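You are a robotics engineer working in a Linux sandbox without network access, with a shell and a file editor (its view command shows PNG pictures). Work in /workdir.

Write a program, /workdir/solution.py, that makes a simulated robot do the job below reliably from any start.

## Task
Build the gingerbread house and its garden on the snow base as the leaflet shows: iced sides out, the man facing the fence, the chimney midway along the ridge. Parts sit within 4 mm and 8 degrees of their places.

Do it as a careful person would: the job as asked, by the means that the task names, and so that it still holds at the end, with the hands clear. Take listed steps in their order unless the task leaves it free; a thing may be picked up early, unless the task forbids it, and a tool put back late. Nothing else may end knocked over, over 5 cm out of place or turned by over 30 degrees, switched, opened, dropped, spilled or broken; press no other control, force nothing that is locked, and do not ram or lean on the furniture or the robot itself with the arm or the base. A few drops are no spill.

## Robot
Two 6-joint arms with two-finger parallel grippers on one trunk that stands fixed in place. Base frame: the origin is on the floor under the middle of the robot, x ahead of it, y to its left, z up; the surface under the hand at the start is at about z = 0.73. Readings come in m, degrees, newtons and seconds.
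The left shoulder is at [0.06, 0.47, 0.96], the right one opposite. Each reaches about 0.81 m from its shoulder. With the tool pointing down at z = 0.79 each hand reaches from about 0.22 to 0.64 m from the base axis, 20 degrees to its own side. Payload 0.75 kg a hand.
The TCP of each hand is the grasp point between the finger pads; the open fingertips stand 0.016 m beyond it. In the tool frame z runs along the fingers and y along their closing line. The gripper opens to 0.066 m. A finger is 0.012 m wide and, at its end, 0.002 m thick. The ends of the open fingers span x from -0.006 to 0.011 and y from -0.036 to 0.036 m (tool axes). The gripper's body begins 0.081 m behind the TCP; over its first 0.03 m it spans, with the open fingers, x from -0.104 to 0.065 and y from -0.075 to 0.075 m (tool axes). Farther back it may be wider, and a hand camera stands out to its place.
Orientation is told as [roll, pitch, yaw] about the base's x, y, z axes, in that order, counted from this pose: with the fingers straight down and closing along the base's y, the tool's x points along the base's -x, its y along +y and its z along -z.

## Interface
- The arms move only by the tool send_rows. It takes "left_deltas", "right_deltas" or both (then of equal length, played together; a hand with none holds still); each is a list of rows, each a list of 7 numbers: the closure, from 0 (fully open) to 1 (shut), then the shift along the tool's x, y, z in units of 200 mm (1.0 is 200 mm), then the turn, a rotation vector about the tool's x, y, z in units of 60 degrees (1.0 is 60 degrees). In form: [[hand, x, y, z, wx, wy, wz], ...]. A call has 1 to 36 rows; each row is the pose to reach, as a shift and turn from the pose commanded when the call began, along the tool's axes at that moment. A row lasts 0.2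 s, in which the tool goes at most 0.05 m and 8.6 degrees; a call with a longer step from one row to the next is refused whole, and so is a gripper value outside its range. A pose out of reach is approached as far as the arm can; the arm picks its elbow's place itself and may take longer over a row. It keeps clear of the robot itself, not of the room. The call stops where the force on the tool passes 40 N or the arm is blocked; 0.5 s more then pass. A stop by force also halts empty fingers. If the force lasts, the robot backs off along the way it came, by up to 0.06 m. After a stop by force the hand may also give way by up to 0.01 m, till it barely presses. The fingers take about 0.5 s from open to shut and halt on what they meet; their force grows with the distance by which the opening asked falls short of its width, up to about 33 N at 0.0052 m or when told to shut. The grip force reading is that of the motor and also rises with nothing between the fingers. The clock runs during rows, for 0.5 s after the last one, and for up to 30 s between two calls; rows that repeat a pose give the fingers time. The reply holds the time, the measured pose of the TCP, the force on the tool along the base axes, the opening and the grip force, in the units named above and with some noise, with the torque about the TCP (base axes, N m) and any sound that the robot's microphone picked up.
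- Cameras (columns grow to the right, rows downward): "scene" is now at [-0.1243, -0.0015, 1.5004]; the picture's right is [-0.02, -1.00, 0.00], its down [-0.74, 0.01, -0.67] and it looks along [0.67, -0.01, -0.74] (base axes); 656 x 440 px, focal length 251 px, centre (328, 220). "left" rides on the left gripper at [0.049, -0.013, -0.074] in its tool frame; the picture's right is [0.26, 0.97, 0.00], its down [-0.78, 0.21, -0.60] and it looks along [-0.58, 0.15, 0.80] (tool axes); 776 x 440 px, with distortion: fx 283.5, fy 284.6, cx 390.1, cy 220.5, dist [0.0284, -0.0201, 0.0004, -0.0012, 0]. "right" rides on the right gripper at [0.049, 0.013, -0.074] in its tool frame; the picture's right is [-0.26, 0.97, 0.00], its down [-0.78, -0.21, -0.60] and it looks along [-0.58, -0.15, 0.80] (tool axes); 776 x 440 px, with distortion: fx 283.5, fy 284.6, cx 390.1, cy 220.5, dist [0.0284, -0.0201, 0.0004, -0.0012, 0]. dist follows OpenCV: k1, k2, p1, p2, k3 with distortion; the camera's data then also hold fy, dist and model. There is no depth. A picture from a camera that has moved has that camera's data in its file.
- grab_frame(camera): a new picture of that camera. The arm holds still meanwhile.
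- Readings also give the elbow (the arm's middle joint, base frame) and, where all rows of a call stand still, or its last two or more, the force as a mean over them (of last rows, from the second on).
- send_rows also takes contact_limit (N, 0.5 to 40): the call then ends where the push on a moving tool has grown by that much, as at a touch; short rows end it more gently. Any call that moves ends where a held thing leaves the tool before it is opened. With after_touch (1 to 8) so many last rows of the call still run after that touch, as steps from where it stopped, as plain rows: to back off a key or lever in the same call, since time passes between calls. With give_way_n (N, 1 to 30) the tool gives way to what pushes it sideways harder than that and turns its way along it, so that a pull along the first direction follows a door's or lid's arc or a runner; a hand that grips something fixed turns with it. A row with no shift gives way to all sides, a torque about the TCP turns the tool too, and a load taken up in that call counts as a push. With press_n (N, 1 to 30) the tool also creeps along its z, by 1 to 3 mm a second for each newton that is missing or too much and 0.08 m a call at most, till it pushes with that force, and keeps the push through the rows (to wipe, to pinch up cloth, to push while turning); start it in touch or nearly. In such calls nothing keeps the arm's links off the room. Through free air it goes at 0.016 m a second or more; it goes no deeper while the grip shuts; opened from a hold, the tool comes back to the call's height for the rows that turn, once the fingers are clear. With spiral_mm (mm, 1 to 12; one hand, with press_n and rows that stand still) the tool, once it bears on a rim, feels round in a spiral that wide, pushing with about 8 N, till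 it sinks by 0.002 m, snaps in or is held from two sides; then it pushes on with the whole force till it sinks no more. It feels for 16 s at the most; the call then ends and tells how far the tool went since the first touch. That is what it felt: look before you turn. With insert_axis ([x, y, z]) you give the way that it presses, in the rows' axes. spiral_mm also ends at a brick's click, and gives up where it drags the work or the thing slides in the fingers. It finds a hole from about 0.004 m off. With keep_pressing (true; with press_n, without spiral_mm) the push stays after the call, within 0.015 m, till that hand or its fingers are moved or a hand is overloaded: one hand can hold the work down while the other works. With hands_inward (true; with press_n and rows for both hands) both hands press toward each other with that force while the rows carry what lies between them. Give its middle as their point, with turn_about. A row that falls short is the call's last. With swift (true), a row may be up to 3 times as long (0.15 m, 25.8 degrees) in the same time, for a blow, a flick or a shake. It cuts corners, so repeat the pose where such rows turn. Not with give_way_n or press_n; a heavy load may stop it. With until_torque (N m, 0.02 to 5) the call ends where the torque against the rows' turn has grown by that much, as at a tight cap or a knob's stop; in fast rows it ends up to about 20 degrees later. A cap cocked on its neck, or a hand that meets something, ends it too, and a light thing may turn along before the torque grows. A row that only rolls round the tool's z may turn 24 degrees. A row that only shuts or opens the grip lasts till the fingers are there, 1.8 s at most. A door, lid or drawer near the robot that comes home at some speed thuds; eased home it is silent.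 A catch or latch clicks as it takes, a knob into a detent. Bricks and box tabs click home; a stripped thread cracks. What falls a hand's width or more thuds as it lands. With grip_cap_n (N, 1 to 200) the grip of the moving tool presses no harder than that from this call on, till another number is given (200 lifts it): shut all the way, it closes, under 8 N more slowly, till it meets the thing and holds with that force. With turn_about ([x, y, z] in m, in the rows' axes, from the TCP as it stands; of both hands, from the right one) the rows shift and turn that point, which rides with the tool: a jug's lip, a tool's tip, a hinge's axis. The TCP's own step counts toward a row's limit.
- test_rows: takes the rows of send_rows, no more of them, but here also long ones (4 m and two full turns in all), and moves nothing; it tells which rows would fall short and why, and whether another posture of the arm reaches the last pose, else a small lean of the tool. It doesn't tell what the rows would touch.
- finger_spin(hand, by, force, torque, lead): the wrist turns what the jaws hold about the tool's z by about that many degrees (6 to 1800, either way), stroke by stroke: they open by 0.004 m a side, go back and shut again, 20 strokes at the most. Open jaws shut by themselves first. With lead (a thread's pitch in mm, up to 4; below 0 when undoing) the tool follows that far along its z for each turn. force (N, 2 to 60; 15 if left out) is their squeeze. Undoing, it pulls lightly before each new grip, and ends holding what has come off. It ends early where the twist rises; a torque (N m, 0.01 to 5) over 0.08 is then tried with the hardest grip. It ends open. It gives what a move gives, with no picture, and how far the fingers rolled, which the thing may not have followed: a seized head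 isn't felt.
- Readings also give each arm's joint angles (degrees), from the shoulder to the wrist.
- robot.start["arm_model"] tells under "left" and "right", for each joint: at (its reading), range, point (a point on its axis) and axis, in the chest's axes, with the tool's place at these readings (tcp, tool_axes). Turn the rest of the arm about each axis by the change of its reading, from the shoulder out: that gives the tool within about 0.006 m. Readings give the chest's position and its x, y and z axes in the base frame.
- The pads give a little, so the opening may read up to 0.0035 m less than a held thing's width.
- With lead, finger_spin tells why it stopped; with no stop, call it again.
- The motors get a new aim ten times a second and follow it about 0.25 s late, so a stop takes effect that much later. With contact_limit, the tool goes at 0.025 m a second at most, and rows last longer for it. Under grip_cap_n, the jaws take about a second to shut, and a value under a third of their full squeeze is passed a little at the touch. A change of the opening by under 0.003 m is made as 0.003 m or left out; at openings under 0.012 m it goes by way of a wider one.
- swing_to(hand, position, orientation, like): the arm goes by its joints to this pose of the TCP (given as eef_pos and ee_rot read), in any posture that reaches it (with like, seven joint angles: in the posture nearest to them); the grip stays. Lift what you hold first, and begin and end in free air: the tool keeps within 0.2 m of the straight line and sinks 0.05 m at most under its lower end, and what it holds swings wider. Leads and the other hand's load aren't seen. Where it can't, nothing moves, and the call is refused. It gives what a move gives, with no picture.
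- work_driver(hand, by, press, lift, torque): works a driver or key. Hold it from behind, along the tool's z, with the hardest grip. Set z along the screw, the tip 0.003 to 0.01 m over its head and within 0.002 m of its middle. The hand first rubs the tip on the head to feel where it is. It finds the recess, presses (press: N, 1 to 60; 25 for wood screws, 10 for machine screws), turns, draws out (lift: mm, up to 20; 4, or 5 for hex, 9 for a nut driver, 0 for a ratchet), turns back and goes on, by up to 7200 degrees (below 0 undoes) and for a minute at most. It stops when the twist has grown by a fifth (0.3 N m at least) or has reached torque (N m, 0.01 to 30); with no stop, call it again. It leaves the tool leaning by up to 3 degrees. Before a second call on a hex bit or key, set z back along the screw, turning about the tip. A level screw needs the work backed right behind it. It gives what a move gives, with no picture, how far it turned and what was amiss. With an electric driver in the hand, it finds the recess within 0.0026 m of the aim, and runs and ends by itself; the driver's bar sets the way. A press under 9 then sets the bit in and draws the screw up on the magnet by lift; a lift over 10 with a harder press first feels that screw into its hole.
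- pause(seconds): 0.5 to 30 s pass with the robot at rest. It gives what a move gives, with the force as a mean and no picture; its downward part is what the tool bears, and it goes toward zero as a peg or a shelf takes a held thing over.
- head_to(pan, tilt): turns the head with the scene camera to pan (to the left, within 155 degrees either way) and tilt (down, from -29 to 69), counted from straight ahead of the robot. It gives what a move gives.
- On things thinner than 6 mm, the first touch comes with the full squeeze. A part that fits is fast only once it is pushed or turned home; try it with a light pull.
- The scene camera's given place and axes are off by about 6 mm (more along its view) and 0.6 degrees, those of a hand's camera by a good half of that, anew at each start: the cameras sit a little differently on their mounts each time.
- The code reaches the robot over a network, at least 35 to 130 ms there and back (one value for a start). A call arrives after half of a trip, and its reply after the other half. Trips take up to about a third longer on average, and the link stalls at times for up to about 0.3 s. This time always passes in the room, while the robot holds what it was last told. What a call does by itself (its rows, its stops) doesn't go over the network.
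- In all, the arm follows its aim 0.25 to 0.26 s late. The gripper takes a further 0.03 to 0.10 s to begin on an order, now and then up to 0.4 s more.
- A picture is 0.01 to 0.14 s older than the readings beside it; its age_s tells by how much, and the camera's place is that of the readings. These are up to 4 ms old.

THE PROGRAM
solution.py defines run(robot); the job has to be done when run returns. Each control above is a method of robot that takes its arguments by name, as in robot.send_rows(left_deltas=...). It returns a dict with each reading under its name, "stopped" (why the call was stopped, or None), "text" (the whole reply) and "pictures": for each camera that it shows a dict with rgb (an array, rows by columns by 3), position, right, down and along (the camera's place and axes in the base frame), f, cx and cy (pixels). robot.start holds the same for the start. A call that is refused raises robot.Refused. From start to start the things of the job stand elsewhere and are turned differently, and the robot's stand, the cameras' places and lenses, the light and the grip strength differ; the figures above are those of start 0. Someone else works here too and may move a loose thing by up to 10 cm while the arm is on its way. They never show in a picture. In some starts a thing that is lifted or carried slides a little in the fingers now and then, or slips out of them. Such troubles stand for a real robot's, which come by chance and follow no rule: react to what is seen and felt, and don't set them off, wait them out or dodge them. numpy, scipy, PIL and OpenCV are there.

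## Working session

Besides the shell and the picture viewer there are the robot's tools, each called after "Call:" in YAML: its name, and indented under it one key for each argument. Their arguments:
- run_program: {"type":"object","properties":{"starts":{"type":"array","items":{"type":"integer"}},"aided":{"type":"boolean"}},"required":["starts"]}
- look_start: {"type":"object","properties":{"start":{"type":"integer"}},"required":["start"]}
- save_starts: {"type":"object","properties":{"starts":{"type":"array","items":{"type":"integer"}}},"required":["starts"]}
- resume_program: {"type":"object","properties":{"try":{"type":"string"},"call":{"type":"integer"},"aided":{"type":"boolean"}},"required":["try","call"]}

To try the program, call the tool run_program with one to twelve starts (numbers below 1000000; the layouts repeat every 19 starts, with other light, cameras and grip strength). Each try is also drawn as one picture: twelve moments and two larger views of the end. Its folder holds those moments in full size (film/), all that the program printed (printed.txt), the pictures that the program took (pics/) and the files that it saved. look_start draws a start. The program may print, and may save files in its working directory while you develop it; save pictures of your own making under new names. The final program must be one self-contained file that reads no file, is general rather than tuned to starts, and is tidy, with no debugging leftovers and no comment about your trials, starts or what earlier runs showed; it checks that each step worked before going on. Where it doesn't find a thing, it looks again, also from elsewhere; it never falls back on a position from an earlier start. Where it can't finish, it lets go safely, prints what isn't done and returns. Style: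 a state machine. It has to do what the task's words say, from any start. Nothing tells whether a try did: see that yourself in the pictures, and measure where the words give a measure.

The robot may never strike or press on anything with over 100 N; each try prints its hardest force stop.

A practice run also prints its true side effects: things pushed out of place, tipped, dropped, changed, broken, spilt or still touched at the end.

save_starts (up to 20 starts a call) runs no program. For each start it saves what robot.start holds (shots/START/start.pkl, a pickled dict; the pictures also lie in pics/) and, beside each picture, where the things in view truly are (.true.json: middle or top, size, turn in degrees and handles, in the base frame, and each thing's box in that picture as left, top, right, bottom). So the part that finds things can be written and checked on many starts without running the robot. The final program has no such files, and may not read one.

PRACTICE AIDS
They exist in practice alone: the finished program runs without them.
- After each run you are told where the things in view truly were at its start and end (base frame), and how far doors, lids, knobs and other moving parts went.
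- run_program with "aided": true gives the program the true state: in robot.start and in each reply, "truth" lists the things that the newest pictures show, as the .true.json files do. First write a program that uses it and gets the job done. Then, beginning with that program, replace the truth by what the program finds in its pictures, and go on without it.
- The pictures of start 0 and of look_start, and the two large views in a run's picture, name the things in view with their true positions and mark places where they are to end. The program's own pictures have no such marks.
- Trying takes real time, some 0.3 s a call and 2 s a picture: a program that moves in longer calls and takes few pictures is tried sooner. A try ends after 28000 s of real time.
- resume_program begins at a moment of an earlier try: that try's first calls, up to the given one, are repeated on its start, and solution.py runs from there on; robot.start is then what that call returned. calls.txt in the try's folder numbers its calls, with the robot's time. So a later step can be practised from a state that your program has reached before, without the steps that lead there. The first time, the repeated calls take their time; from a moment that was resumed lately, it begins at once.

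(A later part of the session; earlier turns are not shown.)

```bash
cd /workdir && ls -la . src exp runs && wc -l src/* && cat src/a_geometry.py src/b_shapes.py
```

```text
.:
total 60
drwxr-xr-x  9 agent agent 4096 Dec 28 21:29 .
drwxr-xr-x 22 root  root  4096 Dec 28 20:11 ..
-rw-r--r--  1 agent agent 2009 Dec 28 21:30 dev.py
-rw-r--r--  1 agent agent  313 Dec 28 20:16 dump.py
drwxr-xr-x  2 agent agent 4096 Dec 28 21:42 exp
-rw-r--r--  1 agent agent  706 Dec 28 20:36 mont.py
drwxr-xr-x  2 agent agent 4096 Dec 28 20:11 pics
drwxr-xr-x 13 agent agent 4096 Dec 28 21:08 runs
drwxr-xr-x 21 agent agent 4096 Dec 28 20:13 shots
-rw-r--r--  1 agent agent 5037 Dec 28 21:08 solution.py
drwxr-xr-x  2 agent agent 4096 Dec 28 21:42 src
drwxr-xr-x  3 agent agent 4096 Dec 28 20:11 start0
drwxr-xr-x  2 agent agent 4096 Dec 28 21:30 tmp

exp:
total 100
drwxr-xr-x 2 agent agent 4096 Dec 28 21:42 .
drwxr-xr-x 9 agent agent 4096 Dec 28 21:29 ..
-rw-r--r-- 1 agent agent 1515 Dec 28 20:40 arm.py
-rw-r--r-- 1 agent agent 4045 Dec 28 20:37 basefit.py
-rw-r--r-- 1 agent agent 1316 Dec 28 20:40 dry.py
-rw-r--r-- 1 agent agent 1315 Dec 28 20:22 e1.py
-rw-r--r-- 1 agent agent 1112 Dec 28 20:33 e2.py
-rw-r--r-- 1 agent agent 2358 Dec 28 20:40 e3.py
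-rw-r--r-- 1 agent agent 1480 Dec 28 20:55 e4.py
-rw-r--r-- 1 agent agent 1236 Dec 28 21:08 e5.py
-rw-r--r-- 1 agent agent 1304 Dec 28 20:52 faces.py
-rw-r--r-- 1 agent agent 3781 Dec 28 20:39 fingfit.py
-rw-r--r-- 1 agent agent 2286 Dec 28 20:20 kin.py
-rw-r--r-- 1 agent agent 1554 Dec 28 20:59 lag.py
-rw-r--r-- 1 agent agent  264 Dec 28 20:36 lib.py
-rw-r--r-- 1 agent agent 1175 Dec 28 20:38 offs.py
-rw-r--r-- 1 agent agent 1341 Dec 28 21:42 p1.py
-rw-r--r-- 1 agent agent  269 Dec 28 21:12 t1.py
-rw-r--r-- 1 agent agent  806 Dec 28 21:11 t2.py
-rw-r--r-- 1 agent agent  723 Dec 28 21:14 t3.py
-rw-r--r-- 1 agent agent  775 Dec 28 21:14 t4.py
-rw-r--r-- 1 agent agent 1894 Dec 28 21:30 v1.py
-rw-r--r-- 1 agent agent  847 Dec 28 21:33 v2.py
-rw-r--r-- 1 agent agent  694 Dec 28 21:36 v3.py
-rw-r--r-- 1 agent agent 1422 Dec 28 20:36 vis.py

runs:
total 52
drwxr-xr-x 13 agent agent 4096 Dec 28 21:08 .
drwxr-xr-x  9 agent agent 4096 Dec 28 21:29 ..
drwxr-xr-x  3 agent agent 4096 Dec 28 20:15 002_start14
drwxr-xr-x  4 agent agent 4096 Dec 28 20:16 003_start14
drwxr-xr-x  4 agent agent 4096 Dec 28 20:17 004_start14
drwxr-xr-x  4 agent agent 4096 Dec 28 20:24 005_start14
drwxr-xr-x  4 agent agent 4096 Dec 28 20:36 006_start14
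drwxr-xr-x  4 agent agent 4096 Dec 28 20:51 007_start14
drwxr-xr-x  4 agent agent 4096 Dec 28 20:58 008_start1
drwxr-xr-x  4 agent agent 4096 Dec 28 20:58 008_start2
drwxr-xr-x  4 agent agent 4096 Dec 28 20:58 008_start3
drwxr-xr-x  4 agent agent 4096 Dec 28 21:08 009_start4
drwxr-xr-x  4 agent agent 4096 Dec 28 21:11 010_start4

src:
total 76
drwxr-xr-x 2 agent agent  4096 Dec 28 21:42 .
drwxr-xr-x 9 agent agent  4096 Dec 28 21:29 ..
-rw-r--r-- 1 agent agent  4725 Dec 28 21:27 a_geometry.py
-rw-r--r-- 1 agent agent 14450 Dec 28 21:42 b_shapes.py
-rw-r--r-- 1 agent agent 10751 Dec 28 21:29 c_vision.py
-rw-r--r-- 1 agent agent  3630 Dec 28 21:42 d_belief.py
-rw-r--r-- 1 agent agent  6660 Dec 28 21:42 e_world.py
-rw-r--r-- 1 agent agent  7765 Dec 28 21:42 f_motion.py
-rw-r--r-- 1 agent agent 10310 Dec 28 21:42 g_planning.py
  146 src/a_geometry.py
  312 src/b_shapes.py
  196 src/c_vision.py
   93 src/d_belief.py
  125 src/e_world.py
  161 src/f_motion.py
  210 src/g_planning.py
 1243 total
"""Builds the gingerbread house and its garden on the snow base.

Lengths are in millimetres and poses are 4x4 matrices. A twist is a shift followed by a
rotation vector, in the axes of the frame that it moves.
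"""
import cv2
import numpy as np
from scipy.spatial import ConvexHull
from scipy.spatial.transform import Rotation

# ---------------------------------------------------------------- geometry

X, Y, Z = np.eye(3)
HANDS = ("left", "right")


def pose(rotation=np.eye(3), position=(0, 0, 0)):
    m = np.eye(4)
    m[:3, :3], m[:3, 3] = rotation, position
    return m


def shift(x=0.0, y=0.0, z=0.0):
    return pose(position=(x, y, z))


def spin(vector):
    return cv2.Rodrigues(np.array(vector, float))[0]


def turn(axis, degrees):
    return pose(spin(np.radians(degrees) * np.asarray(axis, float)))


def turn_about(point, axis, degrees):
    return shift(*point) @ turn(axis, degrees) @ shift(*-np.asarray(point, float))


def inverse(m):
    return pose(m[:3, :3].T, -m[:3, :3].T @ m[:3, 3])


def carry(m, points):
    return np.asarray(points, float) @ m[:3, :3].T + m[:3, 3]


def from_twist(twist):
    return pose(spin(twist[3:]), twist[:3])


def to_twist(m):
    return np.r_[m[:3, 3], Rotation.from_matrix(m[:3, :3]).as_rotvec()]


def adjoint(m):
    out = np.kron(np.eye(2), m[:3, :3])
    out[:3, 3:] = np.cross(m[:3, 3], m[:3, :3].T).T
    return out


def blend(a, b, share):
    return a @ from_twist(share * to_twist(inverse(a) @ b))


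def gap(a, b):
    """Distance and angle (degrees) between two poses."""
    twist = to_twist(inverse(a) @ b)
    return np.linalg.norm(twist[:3]), np.degrees(np.linalg.norm(twist[3:]))


def heading(m):
    return np.degrees(np.arctan2(m[1, 0], m[0, 0]))


def wrap(degrees):
    return (degrees + 180) % 360 - 180


def unit(vectors):
    return vectors / np.maximum(np.linalg.norm(vectors, axis=-1, keepdims=True), 1e-9)


def spread(shifts, turns):
    """Covariance of a twist from standard deviations in millimetres and degrees."""
    return np.diag(np.r_[np.broadcast_to(shifts, 3), np.radians(np.broadcast_to(turns, 3))] ** 2)


# ---------------------------------------------------------------- the arms' kinematics

SHOULDER = {"left": np.array([60.0, 470, 960]), "right": np.array([60.0, -470, 960])}
JOINT_SIGNS = {"left": np.array([-1, 1, 1, -1, 1, -1]), "right": np.ones(6)}
UPPER_ARM, FOREARM, WRIST_TO_TCP = np.array([59.55, 0, 300]), 300.0, 199.7
JOINT_LOW = np.radians([-120, -100, 22, -165, 14, -170])
JOINT_HIGH = np.radians([120, 68, 165, 165, 122, 170])
FINGERS_DOWN = np.diag([-1.0, 1, -1])
FULL_OPENING = 66.0


def chain(hand, q):
    """The tool's pose, and a point on and the direction of each joint's axis."""
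    frames = [spin(Z * q[0])]
    for axis, angle in zip((Y, Y, Z, Y, Z), q[1:]):
        frames.append(frames[-1] @ spin(axis * angle))
    elbow = SHOULDER[hand] + frames[1] @ UPPER_ARM
    wrist = elbow + frames[2][:, 2] * FOREARM
    points = np.array([SHOULDER[hand]] * 2 + [elbow] + [wrist] * 3)
    axes = np.array([frame[:, k] for frame, k in zip(frames, (2, 1, 1, 2, 1, 2))])
    return pose(frames[5], wrist + frames[5][:, 2] * WRIST_TO_TCP), points, axes


def forward(hand, q):
    return chain(hand, q)[0]


def joint_twists(hand, q):
    """The twist of the tool, in the room's axes, for a unit turn of each joint."""
    _, points, axes = chain(hand, q)
    return np.r_[np.cross(points, axes).T, axes.T]


def backward(hand, tool):
    """The joint angles for a pose of the tool, or None beyond the arm's length."""
    wrist = tool[:3, 3] - tool[:3, 2] * WRIST_TO_TCP - SHOULDER[hand]
    upper, kink = np.linalg.norm(UPPER_ARM), np.arctan2(UPPER_ARM[0], UPPER_ARM[2])
    cosine = (wrist @ wrist - upper ** 2 - FOREARM ** 2) / (2 * upper * FOREARM)
    if abs(cosine) > 1:
        return None
    bend, waist = np.arccos(cosine), np.arctan2(wrist[1], wrist[0])
    lift = (np.arctan2(np.hypot(*wrist[:2]), wrist[2]) - kink
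            - np.arctan2(FOREARM * np.sin(bend), upper + FOREARM * cosine))
    rest = (spin(Z * waist) @ spin(Y * (lift + bend + kink))).T @ tool[:3, :3]
    return np.array([waist, lift, bend + kink, np.arctan2(rest[1, 2], rest[0, 2]),
                     np.arccos(np.clip(rest[2, 2], -1, 1)), np.arctan2(rest[2, 1], -rest[2, 0])])


def joint_margin(q):
    """Degrees left to the nearest end of a joint's working range."""
    return -np.inf if q is None else np.degrees(min((q - JOINT_LOW).min(), (JOINT_HIGH - q).min()))


def camera_mount(hand):
    s = 1 if hand == "left" else -1
    axes = [[0.256 * s, -0.776, -0.5764], [0.9667, 0.2056 * s, 0.1527 * s], [0, -0.5963, 0.8028]]
    return pose(Rotation.from_matrix(axes).as_matrix(), (48.5, -12.8 * s, -73.9))


# ---------------------------------------------------------------- shapes

WOOD, MAT, WHITE, SHADE, SLOT, BROWN, GREEN, RED, PINK, YELLOW, BLACK = range(11)
PALETTE = np.array([(145, 120, 85), (85, 92, 100), (165, 165, 162), (115, 115, 113), (60, 58, 58),
                    (115, 68, 42), (48, 92, 46), (130, 25, 32), (150, 105, 122), (170, 130, 35),
                    (28, 28, 28)], np.float32)


def rectangle(x, y, width, height):
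    return np.array([(-1, -1), (1, -1), (1, 1), (-1, 1)]) * (width / 2, height / 2) + (x, y)


def arc(x, y, radius, first, last, count=9):
    angles = np.radians(np.linspace(first, last, count))
    return np.c_[np.cos(angles), np.sin(angles)] * radius + (x, y)


def disc(x, y, radius, count=16):
    return arc(x, y, radius, 0, 360, count + 1)[:-1]


def stroke(line, width):
    line = np.array(line, float)
    side = unit(np.gradient(line, axis=0)) @ [[0, 1], [-1, 0]] * width / 2
    return np.r_[line + side, (line - side)[::-1]]


def mirrored(*pieces):
    """An outline from its right half, given from the bottom to the top."""
    half = np.vstack(pieces)
    return np.r_[half, (half * (-1, 1))[half[:, 0] > 1e-6][::-1]]


def along_ring(ring, step):
    """Evenly spaced points and tangents along a closed outline."""
    points, tangents = [], []
    for a, b in zip(ring, np.roll(ring, -1, axis=0)):
        count = max(1, round(np.linalg.norm(b - a) / step))
        points += [a + (b - a) * (k + 0.5) / count for k in range(count)]
        tangents += [(b - a) / count] * count
    return np.array(points), np.array(tangents)


def lifted(points, height):
    return np.c_[points, np.full(len(points), height)]


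class Slab:
    """An outline with holes, extruded along z, with coloured marks on its upper face."""

    def __init__(self, outline, low, high, colour, holes=(), marks=(), both_faces=False,
                 flank=None, step=2.0):
        rings = [np.array(ring, float) for ring in (outline, *holes)]
        self.low, self.high, self.grain = low, high, step / 8
        self.corners = np.vstack(rings)
        self.sides = np.vstack([np.roll(ring, -1, axis=0) - ring for ring in rings])
        self.flanks = np.full(len(self.corners), colour if flank is None else SLOT)
        self.flanks[:len(rings[0])] = colour if flank is None else flank
        self.box = np.array([[*self.corners.min(0), low], [*self.corners.max(0), high]])
        blank = np.full(self.cell(self.box[1, :2])[::-1] + 3, -1, np.int16)
        voids = [(-1, hole) for hole in holes]
        self.upper = self.painted(blank, [(colour, outline), *marks, *voids])
        self.lower = self.upper if both_faces else self.painted(blank, [(colour, outline), *voids])
        self.lines = []
        for ring in rings:
            self.add_line(ring, step, (low, high), False)
        for _, ring in marks:
            self.add_line(np.array(ring, float), step, (low, high)[not both_faces:], True)
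        before = np.vstack([ring - np.roll(ring, 1, axis=0) for ring in rings])
        self.joints = np.stack([before, self.sides])
        self.levels = np.linspace(low, high, 2 * max(2, round((high - low) / step)) + 1)[1::2]

    def cell(self, points):
        return np.rint((points - self.box[0, :2]) / self.grain).astype(int) + 1

    def painted(self, blank, shapes):
        paint = blank.copy()
        for colour, ring in shapes:
            cells = (np.array(ring) - self.box[0, :2]) / self.grain + 1
            cv2.fillPoly(paint, [np.rint(cells * 16).astype(np.int32)], int(colour), shift=4)
        return paint

    def add_line(self, ring, step, heights, is_mark):
        points, tangents = along_ring(ring, step)
        self.lines += [(lifted(points, h), lifted(tangents, 0), is_mark) for h in heights]

    def edges(self, eye):
        """Points and tangents of the edges that may show from the eye."""
        found = []
        for points, tangents, is_mark in self.lines:
            steep = np.abs(unit(eye - points)[:, 2]) > (0.3 if is_mark else -1)
            found.append((points[steep], tangents[steep]))
        sight = self.corners - eye[:2]
        facing = self.joints[..., 0] * sight[:, 1] - self.joints[..., 1] * sight[:, 0]
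        rims = self.corners[facing[0] * facing[1] < 0]
        rise = np.tile(Z * (self.high - self.low) / len(self.levels), (len(rims), 1))
        found += [(lifted(rims, level), rise) for level in self.levels]
        return [np.vstack(column) for column in zip(*found)]

    def colour_at(self, paint, points):
        cells = np.clip(self.cell(points), 0, np.array(paint.shape[::-1]) - 1)
        return paint[cells[:, 1], cells[:, 0]]

    def hit(self, eye, rays):
        """How far along each ray the slab is met (or infinity), and its colour there."""
        depth, colour = np.full(len(rays), np.inf), np.zeros(len(rays), int)
        ends = (self.box - eye)[:, None] / np.where(np.abs(rays) < 1e-9, 1e-9, rays)
        enter, leave = ends.min(0), ends.max(0)
        near = np.flatnonzero((enter.max(1) <= leave.min(1)) & (leave.min(1) > 0))
        if len(near):
            flat, first, last = rays[near, :2], enter[near, 2], leave[near, 2]
            face = self.colour_at(self.upper if eye[2] > self.low else self.lower,
                                  eye[:2] + flat * np.clip(first, -1e5, 1e5)[:, None])
            on_face = (face >= 0) & (first > 0)
            offset, sides = self.corners - eye[:2], self.sides
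            slant = flat[:, :1] * sides[:, 1] - flat[:, 1:] * sides[:, 0] + 1e-12
            reach = (offset[:, 0] * sides[:, 1] - offset[:, 1] * sides[:, 0]) / slant
            share = (offset[:, 0] * flat[:, 1:] - offset[:, 1] * flat[:, :1]) / slant
            reach[(share < 0) | (share > 1) | (reach < np.maximum(first, 0)[:, None])
                  | (reach > last[:, None])] = np.inf
            depth[near] = np.where(on_face, first, reach.min(1))
            colour[near] = np.where(on_face, face, self.flanks[reach.argmin(1)])
        return depth, colour

    def cloud(self, step):
        """Points along the rims."""
        rim = np.vstack([corner + side * share for corner, side in zip(self.corners, self.sides)
                         for share in np.arange(0, 1, step / np.linalg.norm(side))])
        return np.vstack([lifted(rim, self.low), lifted(rim, self.high)]
                         + [lifted(self.corners, level) for level in self.levels[1::3]])


class Ball:
    def __init__(self, radius, colour):
        self.radius, self.colour = radius, colour

    def edges(self, eye):
        toward, sine = unit(eye), self.radius / np.linalg.norm(eye)
        axes = np.linalg.svd(toward[None])[2][1:]
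        points, tangents = along_ring(disc(0, 0, self.radius * np.sqrt(1 - sine ** 2), 48), 9)
        return points @ axes + toward * self.radius * sine, tangents @ axes

    def hit(self, eye, rays):
        square = (rays ** 2).sum(1)
        middle = -(rays @ eye) / square
        half = middle ** 2 - (eye @ eye - self.radius ** 2) / square
        depth = np.where((half > 0) & (middle > 0), middle - np.sqrt(np.abs(half)), np.inf)
        return depth, np.full(len(rays), self.colour)

    def cloud(self, step):
        grid = np.mgrid[-2:3, -2:3, -2:3].reshape(3, -1).T
        return unit(grid[np.abs(grid).max(1) == 2]) * self.radius


class Hull:
    """A convex solid. Seen by a camera, it is a piece of a gripper."""

    def __init__(self, points):
        hull = ConvexHull(np.array(points, float))
        self.corners = hull.points[hull.vertices]
        self.planes = np.unique(hull.equations.round(4), axis=0)

    def hit(self, eye, rays):
        slope = rays @ self.planes[:, :3].T + 1e-12
        reach = -(self.planes[:, :3] @ eye + self.planes[:, 3]) / slope
        enter = np.where(slope < 0, reach, -np.inf).max(1)
        leave = np.where(slope > 0, reach, np.inf).min(1)
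        return np.where((enter < leave) & (enter > 0), enter, np.inf), np.full(len(rays), BLACK)

    def distance(self, points):
        return (points @ self.planes[:, :3].T + self.planes[:, 3]).max(1)


def section(z, xs, ys):
    return [(x, y, z) for x in xs for y in ys]


def block(xs, ys, zs):
    return Hull(section(zs[0], xs, ys) + section(zs[1], xs, ys))


def finger(side):
    cuts = [section(z, xs, side * np.array(ys)) for z, xs, ys in (
        (16, (-1.5, 8.9), (0.1, 0.9)), (-25, (-15.5, 16.6), (3.5, 19.6)),
        (-42, (-27, 29), (4.9, 27)), (-58, (-27, 29), (6, 27)), (-80, (-20, 20), (8, 27)))]
    return [Hull(cuts[0] + cuts[1]), Hull(sum(cuts[1:], []))]


class FingerTip(Hull):
    """A finger's end with its three sharp edges, by which a hand's camera is calibrated."""

    def __init__(self, side, opening):
        near = np.array([8.86, side * (opening / 2 + 0.2), 16])
        far = np.array([-1.51, side * (opening / 2 + 0.07), 16])
        outer, inner = np.array([0.187, side * 0.469, -1]), np.array([-0.334, side * 0.085, -1])
        super().__init__([near, far, near + 50 * outer, far + 50 * inner, near + (9, side * 4.3, -50)])
        runs = ((near, outer, range(3, 25)), (far, inner, range(2, 36)), (near, (far - near) / 10, range(2, 9)))
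        self.points = np.array([start + k * way for start, way, steps in runs for k in steps])
        self.tangents = np.array([way for _, way, steps in runs for _ in steps])

    def edges(self, eye):
        return self.points, self.tangents


FINGERS = {side: finger(side) for side in (-1, 1)}
PALM = [block((-22, 20), (-77, 77), (-105, -70)), block((-38, 30), (-30, 30), (-140, -80)),
        block((20, 68), (-36, 36), (-105, -68)), block((-120, -38), (-25, 25), (-142, -88)),
        block((-36, 36), (-36, 36), (-235, -140))]

# A plate's x runs across it, its y up and its z out of the iced face.


def plate(outline, colour=BROWN, **details):
    return [Slab(outline, -3, 3, colour, **details)]


def tab(half):
    return [(half - 2, -11), (half, -7), (half, 0)]


def wall_shape():
    outline = mirrored(tab(26), [(56, 0), (56, 66), (46.2, 66), (44.2, 62), (44.2, 33), (35.8, 33),
                                 (35.8, 62), (33.8, 66)])
    marks = [(WHITE, disc(x, 8.7, 2, 8)) for x in range(-30, 31, 10)]
    for x in (-16, 16):
        marks.append((WHITE, rectangle(x, 34, 20, 24)))
        marks += [(YELLOW, rectangle(x + a, 34 + b, 7, 9)) for a in (-4.5, 4.5) for b in (-5.5, 5.5)]
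    return plate(outline, marks=marks)


def gable_shape(front):
    down, out = np.array([1, -1]) / np.sqrt(2), np.array([1, 1]) / np.sqrt(2)
    peg = [(0, 118) + a * down + b * out
           for a, b in ((57, 0), (57, 6), (55, 10), (39, 10), (37, 6), (37, 0))]
    door = [arc(0, 31, 14, 90, 0, 7), [(14, 0)]] if front else []
    outline = mirrored(*door, [(38.8, 0), (40.8, 4), (40.8, 33), (49.2, 33), (49.2, 4), (51.2, 0),
                               (60, 0), (60, 58)], peg, [(0, 118)])
    marks = [(WHITE, stroke([(s * 35.5, 75), (0, 110)], 2.6)) for s in (-1, 1)]
    if front:
        marks.append((WHITE, stroke(np.vstack([(17.3, 3), arc(0, 31, 17.3, 0, 180, 13), (-17.3, 3)]), 2.4)))
        marks.append((RED, mirrored([(0, 64.3), (3, 68)], arc(5.5, 78, 5.6, -40, 140, 7), [(0, 79.5)])))
        marks += [(GREEN, disc(x, y, 3.2, 8)) for x in (-28, 28) for y in (11, 25, 39, 53)]
    else:
        marks += [(WHITE, disc(0, 72, 13, 24)), (YELLOW, disc(0, 72, 11, 24)),
                  (WHITE, rectangle(0, 72, 24, 2.2)), (WHITE, rectangle(0, 72, 2.2, 24))]
    return plate(outline, marks=marks)


def roof_shape():
    holes = [rectangle(x, 45, 8.4, 21.6) for x in (-40, 40)]
    marks = [(RED, disc(x, 76, 3.5, 10)) for x in (-48, -34, 34, 48)]
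    for row in range(4):
        marks += [(WHITE, stroke(arc(x, 66 - 16 * row, 9, 180, 360), 2))
                  for x in (range(-45, 46, 18) if row % 2 else range(-36, 37, 18))]
    return plate(rectangle(0, 46, 116, 92), holes=holes, marks=marks)


def tree_shape(forked):
    tiers = [(28, 0), (28, 3), (17.5, 21), (21.5, 21), (11.5, 40), (15, 40)]
    marks = [(WHITE, disc(s * x, y, 2.2, 8)) for s in (-1, 1) for x, y in ((18, 7), (12, 27), (9, 45))]
    if forked:
        outline = mirrored(tab(14), tiers, [(8, 55), (6, 55), (4.2, 51), (4.2, 28)])
    else:
        outline = mirrored([(4.2, 28.5), (4.2, 4), (6.2, 0)], tiers, [(0, 72)])
        marks.append((YELLOW, disc(0, 58, 3, 10)))
    return plate(outline, GREEN, marks=marks, both_faces=True)


def man_shape():
    outline = mirrored(tab(9), [(14, 0), (14, 8), (9, 17), (9, 27)], arc(14.5, 32, 5, -90, 90, 5),
                       [(7, 37)], arc(0, 46.5, 9.5, -50, 90, 8))
    marks = [(WHITE, rectangle(x, 32, 2, 8)) for x in (-14, 14)]
    marks += [(RED, disc(0, y, 2.2, 8)) for y in (23.5, 32)]
    marks += [(WHITE, disc(x, 50, 1.5, 8)) for x in (-3.5, 3.5)]
    marks.append((WHITE, stroke(arc(0, 46.8, 5.2, 205, 335, 6), 1.7)))
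    return plate(outline, marks=marks)


def fence_shape():
    outline = mirrored(tab(22), [(32.5, 0)], [(32.5 - 6.5 * k, (26, 33)[k % 2]) for k in range(6)])
    marks = [(WHITE, rectangle(x, 16.2, 3.3, 25.5)) for x in range(-26, 27, 13)]
    return plate(outline, marks=marks + [(WHITE, rectangle(0, 16, 61, 3.3))])


def chimney_shape():
    joints = [(0, 39.7, 30, 3.6), (0, 30.8, 30, 1.8), (0, 21.8, 30, 1.8), (0, 26, 1.8, 9),
              (-8, 35, 1.8, 9), (8, 35, 1.8, 9)]
    return [Slab(mirrored([(0, 13), (13, 0), (16, 0), (16, 42)]), -12, 12, BROWN,
                 marks=[(WHITE, rectangle(*joint)) for joint in joints], both_faces=True)]


def lollipop_shape():
    """Its origin is the middle of the ball and its stick runs along -z."""
    return [Ball(11, RED), Slab(disc(0, 0, 11.5, 32), -3, 3, WHITE), Slab(disc(0, 0, 2), -58, -10, WHITE)]


def base_shape():
    outline = mirrored(arc(123, -97, 15, -90, 0, 6), arc(123, 97, 15, 0, 90, 6))
    holes, marks = [rectangle(-36, -52, 19.6, 8)], []
    for s in (-1, 1):
        holes += [rectangle(s * 45, 35, 8, 53.6), rectangle(s * 102, -40, 29.6, 8),
                  rectangle(s * 56, -95, 45.6, 8), disc(s * 108, 70, 2.7, 8)]
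        marks += [(RED, disc(s * 108, 70, 8)), (WHITE, disc(s * 108, 70, 4))]
    marks += [(PINK, disc(2 * (-1) ** k, -22 - 19 * k, 7)) for k in range(5)]
    return [Slab(outline, -12, 0, WHITE, holes, marks, flank=SHADE, step=2.5),
            Slab(outline, -16, -12, RED, step=4)]


def rack_shape(length, width, slots):
    return [Slab(rectangle(0, 0, length, width), -14, 0, WHITE, slots, flank=SHADE, step=3)]
```

```bash
cd /workdir && cat src/c_vision.py src/d_belief.py
```

```text
# ---------------------------------------------------------------- vision

LOG_OFFSET = 12.0
TONE_MIX = np.array([[0.2, 0.3, 0.1], [1, -1, 0], [0, 0.7, -0.7]], np.float32)


def tone(rgb):
    """Brightness, redness and yellowness on a log scale: differences don't depend on the light."""
    return np.log(rgb + LOG_OFFSET) @ TONE_MIX.T


TONES = tone(PALETTE)


class View:
    """A picture with its lens."""

    def __init__(self, picture):
        self.rgb = np.asarray(picture["rgb"], np.float32)
        self.size = np.array(self.rgb.shape[1::-1])
        self.focal = np.array([picture["f"], picture.get("fy", picture["f"])])
        self.centre = np.array([picture["cx"], picture["cy"]])
        self.lens = np.array(picture.get("dist", np.zeros(5)), float)
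        axes = np.array([picture["right"], picture["down"], picture["along"]]).T
        self.stated = pose(Rotation.from_matrix(axes).as_matrix(), np.array(picture["position"]) * 1000)
        self.tones, self.slopes = tone(self.rgb), {}

    def pixels(self, points):
        x, y = np.moveaxis(points[..., :2] / np.maximum(points[..., 2:], 1e-3), -1, 0)
        k1, k2, p1, p2, k3 = self.lens
        r2 = np.minimum(x * x + y * y, 3.0)
        scale = 1 + r2 * (k1 + r2 * (k2 + r2 * k3))
        bent = (x * scale + 2 * p1 * x * y + p2 * (r2 + 2 * x * x),
                y * scale + 2 * p2 * x * y + p1 * (r2 + 2 * y * y))
        return np.stack(bent, -1) * self.focal + self.centre

    def rays(self, pixels):
        rays = lifted((pixels - self.centre) / self.focal, 1)
        for _ in range(4):
            rays[:, :2] += (pixels - self.pixels(rays)) / self.focal
        return rays

    def inside(self, pixels, margin=5):
        return ((pixels > margin) & (pixels < self.size - 1 - margin)).all(-1)

    def sample(self, pixels):
        pixels = pixels.astype(np.float32)
        return cv2.remap(self.rgb, pixels[..., 0], pixels[..., 1], cv2.INTER_CUBIC,
                         borderMode=cv2.BORDER_REPLICATE).clip(0, 255)

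    def slope(self, blur):
        """Gradients of the tones, scaled so that a step reads as its height."""
        if blur not in self.slopes:
            soft = cv2.GaussianBlur(self.tones, (0, 0), blur) * np.float32(np.hypot(blur, 1) * 2.5 / 8)
            both = np.dstack([cv2.Sobel(soft, cv2.CV_32F, *order) for order in ((1, 0), (0, 1))])
            both[[0, -1]] = both[:, [0, -1]] = 0
            self.slopes[blur] = both.reshape(-1, 6)
        return self.slopes[blur]


def cast(rays, solids):
    """Depth, colour and solid's index along each ray; solids are (pose in the camera, pieces)."""
    depth, colour, index = np.full(len(rays), np.inf), np.full(len(rays), WOOD), np.full(len(rays), -1)
    for k, (place, pieces) in enumerate(solids):
        eye, local = inverse(place)[:3, 3], rays @ place[:3, :3]
        for piece in pieces:
            reach, paint = piece.hit(eye, local)
            nearer = reach < depth
            depth[nearer], colour[nearer], index[nearer] = reach[nearer], paint[nearer], k
    return depth, colour, index


class Outline:
    """The edges of one thing that a view should show, with the colours on either side."""

    def __init__(self, view, place, pieces, others, limit=450):
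        self.view = view
        found = [piece.edges(inverse(place)[:3, 3]) for piece in pieces]
        self.points, self.tangents = (np.vstack(column) for column in zip(*found))
        seen = carry(place, self.points)
        pixels, _, length = self.project(place)
        self.keep((seen[:, 2] > 20) & (np.abs(seen[:, :2]).max(1) < 1.7 * seen[:, 2])
                  & view.inside(pixels) & (length > 0.15))
        stride = max(1, len(self.points) / limit / 2)
        self.keep(np.arange(0, len(self.points) - 0.5, stride).astype(int))
        pixels, normals, length = self.project(place)
        offsets = np.array([0, -0.9, 0.9, -2.6, 2.6])[:, None, None]
        rays = view.rays((pixels + offsets * normals).reshape(-1, 2))
        depth, colour, index = (a.reshape(5, -1) for a in cast(rays, [(place, pieces)] + others))
        contrast, own = TONES[colour[2]] - TONES[colour[1]], np.where(index[1] == 0, 0, 1)
        shown = (depth[0] > carry(place, self.points)[:, 2] - 1.0) & (index[1:3] == 0).any(0)
        shown &= (np.linalg.norm(contrast, axis=1) > 0.15) & ~((colour == BLACK) & (index > 0)).any(0)
        plain = (colour[1] == colour[3]) & (colour[2] == colour[4])
        self.keep(shown)
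        self.contrast, self.side = contrast[shown], own[shown]
        self.colour = colour[1 + own, np.arange(len(own))][shown]
        self.weight = (np.minimum(length * stride / 10, 1) * np.where(plain, 1, 0.35))[shown]

    def keep(self, chosen):
        self.points, self.tangents = self.points[chosen], self.tangents[chosen]

    def project(self, place):
        pixels = self.view.pixels(carry(place, self.points))
        along = (self.view.pixels(carry(place, self.points + self.tangents * 0.01)) - pixels) * 100
        return pixels, unit(along) @ [[0, 1], [-1, 0]], np.linalg.norm(along, axis=1)

    def motion(self, place):
        """How each point's pixel moves with a twist of the thing."""
        steps = np.diag([0.01] * 3 + [1e-4] * 3)
        still = self.view.pixels(carry(place, self.points))
        return np.stack([(self.view.pixels(carry(place @ from_twist(step), self.points)) - still)
                         / step.sum() for step in steps], -1)

    def search(self, place, prior, rng, effort=1.0):
        """The twist within the prior that best lays the edges on the picture's, and its score."""
        few = np.linspace(0, len(self.points) - 1, min(len(self.points), 160)).astype(int)
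        pixels, normals, _ = (a[few] for a in self.project(place))
        motion, contrast, weight = self.motion(place)[few], self.contrast[few], self.weight[few]
        wanted = contrast / np.maximum((contrast ** 2).sum(1, keepdims=True), 0.05)
        wanted = (normals[:, :, None] * wanted[:, None]).reshape(-1, 6).astype(np.float32)
        root, flat = np.linalg.cholesky(prior), motion.reshape(-1, 6)
        sway = np.linalg.svd(flat @ root, compute_uv=False) / np.sqrt(len(few))
        if sway[0] < 0.8:
            return np.zeros(6), 0.0
        extent = np.linalg.norm(pixels.std(0))
        blurs = [b for b in (5, 3, 1.8) if b < min(sway[0] / 2.5, extent / 7)] + [1, 1]
        count = int(np.clip(60 * np.prod(np.maximum(sway / blurs[0], 1)), 400, 12000) * effort)
        guesses = np.r_[np.zeros((1, 6)), rng.normal(size=(count, 6)) * 1.2]
        stiffness = (flat @ root).T @ (flat @ root) / len(few)
        for k, blur in enumerate(blurs + [0.6]):
            if k:
                jitter = np.linalg.cholesky(np.linalg.inv(2 * np.eye(6) + stiffness * 2.5 / blur ** 2))
                guesses = np.r_[guesses, np.repeat(guesses, 20, 0)
                                + rng.normal(size=(20 * len(guesses), 6)) @ jitter.T]
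            moved = (guesses @ (flat @ root).T).reshape(len(guesses), -1, 2) + pixels
            cells = np.clip(np.rint(moved), 0, self.view.size - 1).astype(np.int32)
            slopes = self.view.slope(max(blur, 1))[cells[..., 1] * self.view.size[0] + cells[..., 0]]
            score = np.einsum("gpc,pc->gp", slopes, wanted).clip(-0.3, 0.8) @ weight / weight.sum()
            score -= 0.004 * (guesses ** 2).sum(1)
            best = np.argsort(-score)[:max(8, int(48 * effort) >> k // 2)]
            guesses = guesses[best]
        return root @ guesses[0], score[best[0]]

    def measure(self, place, span):
        """How far along its normal each edge is seen, and whether it looks as it should."""
        pixels, normals, _ = self.project(place)
        steps = np.arange(-span - 2, span + 2.01, 0.5)
        profile = self.view.sample(pixels[:, None] + steps[:, None] * normals[:, None])
        direction = unit(self.contrast)
        mix = direction @ TONE_MIX / (profile.mean(1) + LOG_OFFSET)
        level = np.einsum("psc,pc->ps", profile, mix)
        rise = (level[:, 4:] + level[:, 3:-1] - level[:, 1:-3] - level[:, :-4])[:, 1:-1]
        peaks = (rise[:, 1:-1] >= rise[:, :-2]) & (rise[:, 1:-1] > rise[:, 2:])
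        favour = np.exp(-0.7 * (steps[4:-4] / span) ** 2)
        at, rows = (np.where(peaks, rise[:, 1:-1], 0) * favour).argmax(1), np.arange(len(pixels))
        before, top, after = (rise[rows, at + k] for k in range(3))
        offset = steps[at + 4] + 0.25 * (before - after) / np.minimum(before - 2 * top + after, -1e-6)
        sides = tone(np.stack([profile[rows, at + 1], profile[rows, at + 7]]))
        step = ((sides[1] - sides[0]) * direction).sum(1)
        tint = np.abs(sides[self.side, rows, 1] - TONES[self.colour, 1])
        good = (peaks[rows, at] & (step > np.clip(0.25 * np.linalg.norm(self.contrast, axis=1), 0.05, 0.2))
                & (tint < 0.3 + 0.5 * np.abs(TONES[self.colour, 1])) & self.view.inside(pixels, 2))
        return offset, normals, good


class Match:
    """The pose of a thing in a camera's frame, fitted to the picture's edges."""

    def __init__(self, view, expected, prior, pieces, others, rng, effort=1.0):
        self.place, self.covariance, self.quality, self.support = expected, prior, 0.0, 0.0
        self.outline = Outline(view, expected, pieces, others)
        self.expected_support = self.outline.weight.sum()
        if len(self.outline.points) < 8:
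            return
        self.place = expected @ from_twist(self.outline.search(expected, prior, rng, effort)[0])
        stiffness = np.linalg.inv(prior)
        for spans in ((3.5, 2.5), (2, 1.5)):
            outline = self.outline = Outline(view, self.place, pieces, others)
            if len(outline.points) < 8:
                return
            for span in spans:
                offset, normals, good = outline.measure(self.place, span)
                slope = np.einsum("pi,pij->pj", normals, outline.motion(self.place))
                away, step = to_twist(inverse(expected) @ self.place), np.zeros(6)
                for scale in np.array([1, 0.6, 0.4, 0.3, 0.3]) * span:
                    miss = offset - slope @ step
                    weight = outline.weight * good / (1 + (miss / scale) ** 2) ** 2 / 0.3 ** 2
                    information = (slope.T * weight) @ slope + stiffness
                    step = np.linalg.solve(information, (slope.T * weight) @ offset - stiffness @ away)
                self.place = self.place @ from_twist(step)
        self.fitting = good & (np.abs(offset - slope @ step) < 0.9)
        self.covariance, self.support = np.linalg.inv(information), outline.weight @ self.fitting
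        self.quality = self.support / outline.weight.sum()
        self.surprise = np.sqrt((away + step) @ stiffness @ (away + step))


# ---------------------------------------------------------------- what is believed to be where

class Belief:
    """One Kalman filter over the errors of the arms, the cameras and all things' places."""

    def __init__(self):
        self.frames, self.covariance = [], np.zeros((0, 0))

    def enrol(self, frame):
        self.frames.append(frame)
        self.covariance = np.pad(self.covariance, (0, 6))
        return slice(len(self.covariance) - 6, len(self.covariance))

    def loosen(self, frame, noise, memory=1.0):
        self.covariance[frame.rows] *= memory
        self.covariance[:, frame.rows] *= memory
        self.covariance[frame.rows, frame.rows] += noise

    def link(self, observer, frame):
        """How all errors twist a frame, in its own axes, as the observer sees it."""
        return adjoint(inverse(frame.world())) @ (frame.influence() - observer.influence())

    def doubt(self, observer, frame):
        link = self.link(observer, frame)
        return link @ self.covariance @ link.T + spread(0.1, 0.04)

    def absorb(self, observer, frame, place, prior, posterior):
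        """Takes in that the frame's place was refined from the prior to the posterior."""
        gain = self.covariance @ self.link(observer, frame).T @ np.linalg.inv(prior)
        for _ in range(3):
            errors = gain @ to_twist(inverse(inverse(observer.world()) @ frame.world()) @ place)
            for other in self.frames:
                other.correct(errors[other.rows])
        self.covariance -= gain @ (prior - posterior) @ gain.T
        self.covariance = (self.covariance + self.covariance.T) / 2


class Frame:
    """A pose that rides on a parent frame (or on the room) and is known within some spread."""

    def __init__(self, belief, parent, local, doubt):
        self.belief, self.rows = belief, belief.enrol(self)
        self.settle(parent, local, doubt)

    def settle(self, parent, local, doubt, pivot=np.eye(4)):
        self.parent, self.local = parent, local
        self.belief.loosen(self, adjoint(pivot) @ doubt @ adjoint(pivot).T, memory=0.0)

    def world(self):
        return self.local if self.parent is None else self.parent.world() @ self.local

    def twists(self):
        return adjoint(self.world())

    def influence(self):
        out = np.zeros((6, len(self.belief.covariance))) if self.parent is None else self.parent.influence()
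        out[:, self.rows] = self.twists()
        return out

    def correct(self, error):
        self.local = self.local @ from_twist(error)


class Joints(Frame):
    """An arm's end, by its joint readings and their unknown offsets."""

    def __init__(self, belief, hand):
        super().__init__(belief, None, np.eye(4), np.diag(np.radians([1.2, 2, 2.2, 2, 2.2, 2]) ** 2))
        self.hand, self.read, self.offset = hand, np.zeros(6), np.zeros(6)

    def world(self):
        return forward(self.hand, self.read + self.offset)

    def twists(self):
        return joint_twists(self.hand, self.read + self.offset)

    def correct(self, error):
        self.offset = self.offset + error


class Thing(Frame):
    def __init__(self, belief, name, pieces, parent, local, doubt):
        super().__init__(belief, parent, local, doubt)
        self.name, self.pieces, self.located = name, pieces, True
        self.cloud = np.vstack([piece.cloud(5.0) for piece in pieces])
        self.hull = Hull(self.cloud)
        self.middle = (self.cloud.min(0) + self.cloud.max(0)) / 2
        self.radius = np.linalg.norm(self.cloud - self.middle, axis=1).max()

    def centre(self):
        return carry(self.world(), self.middle)
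```

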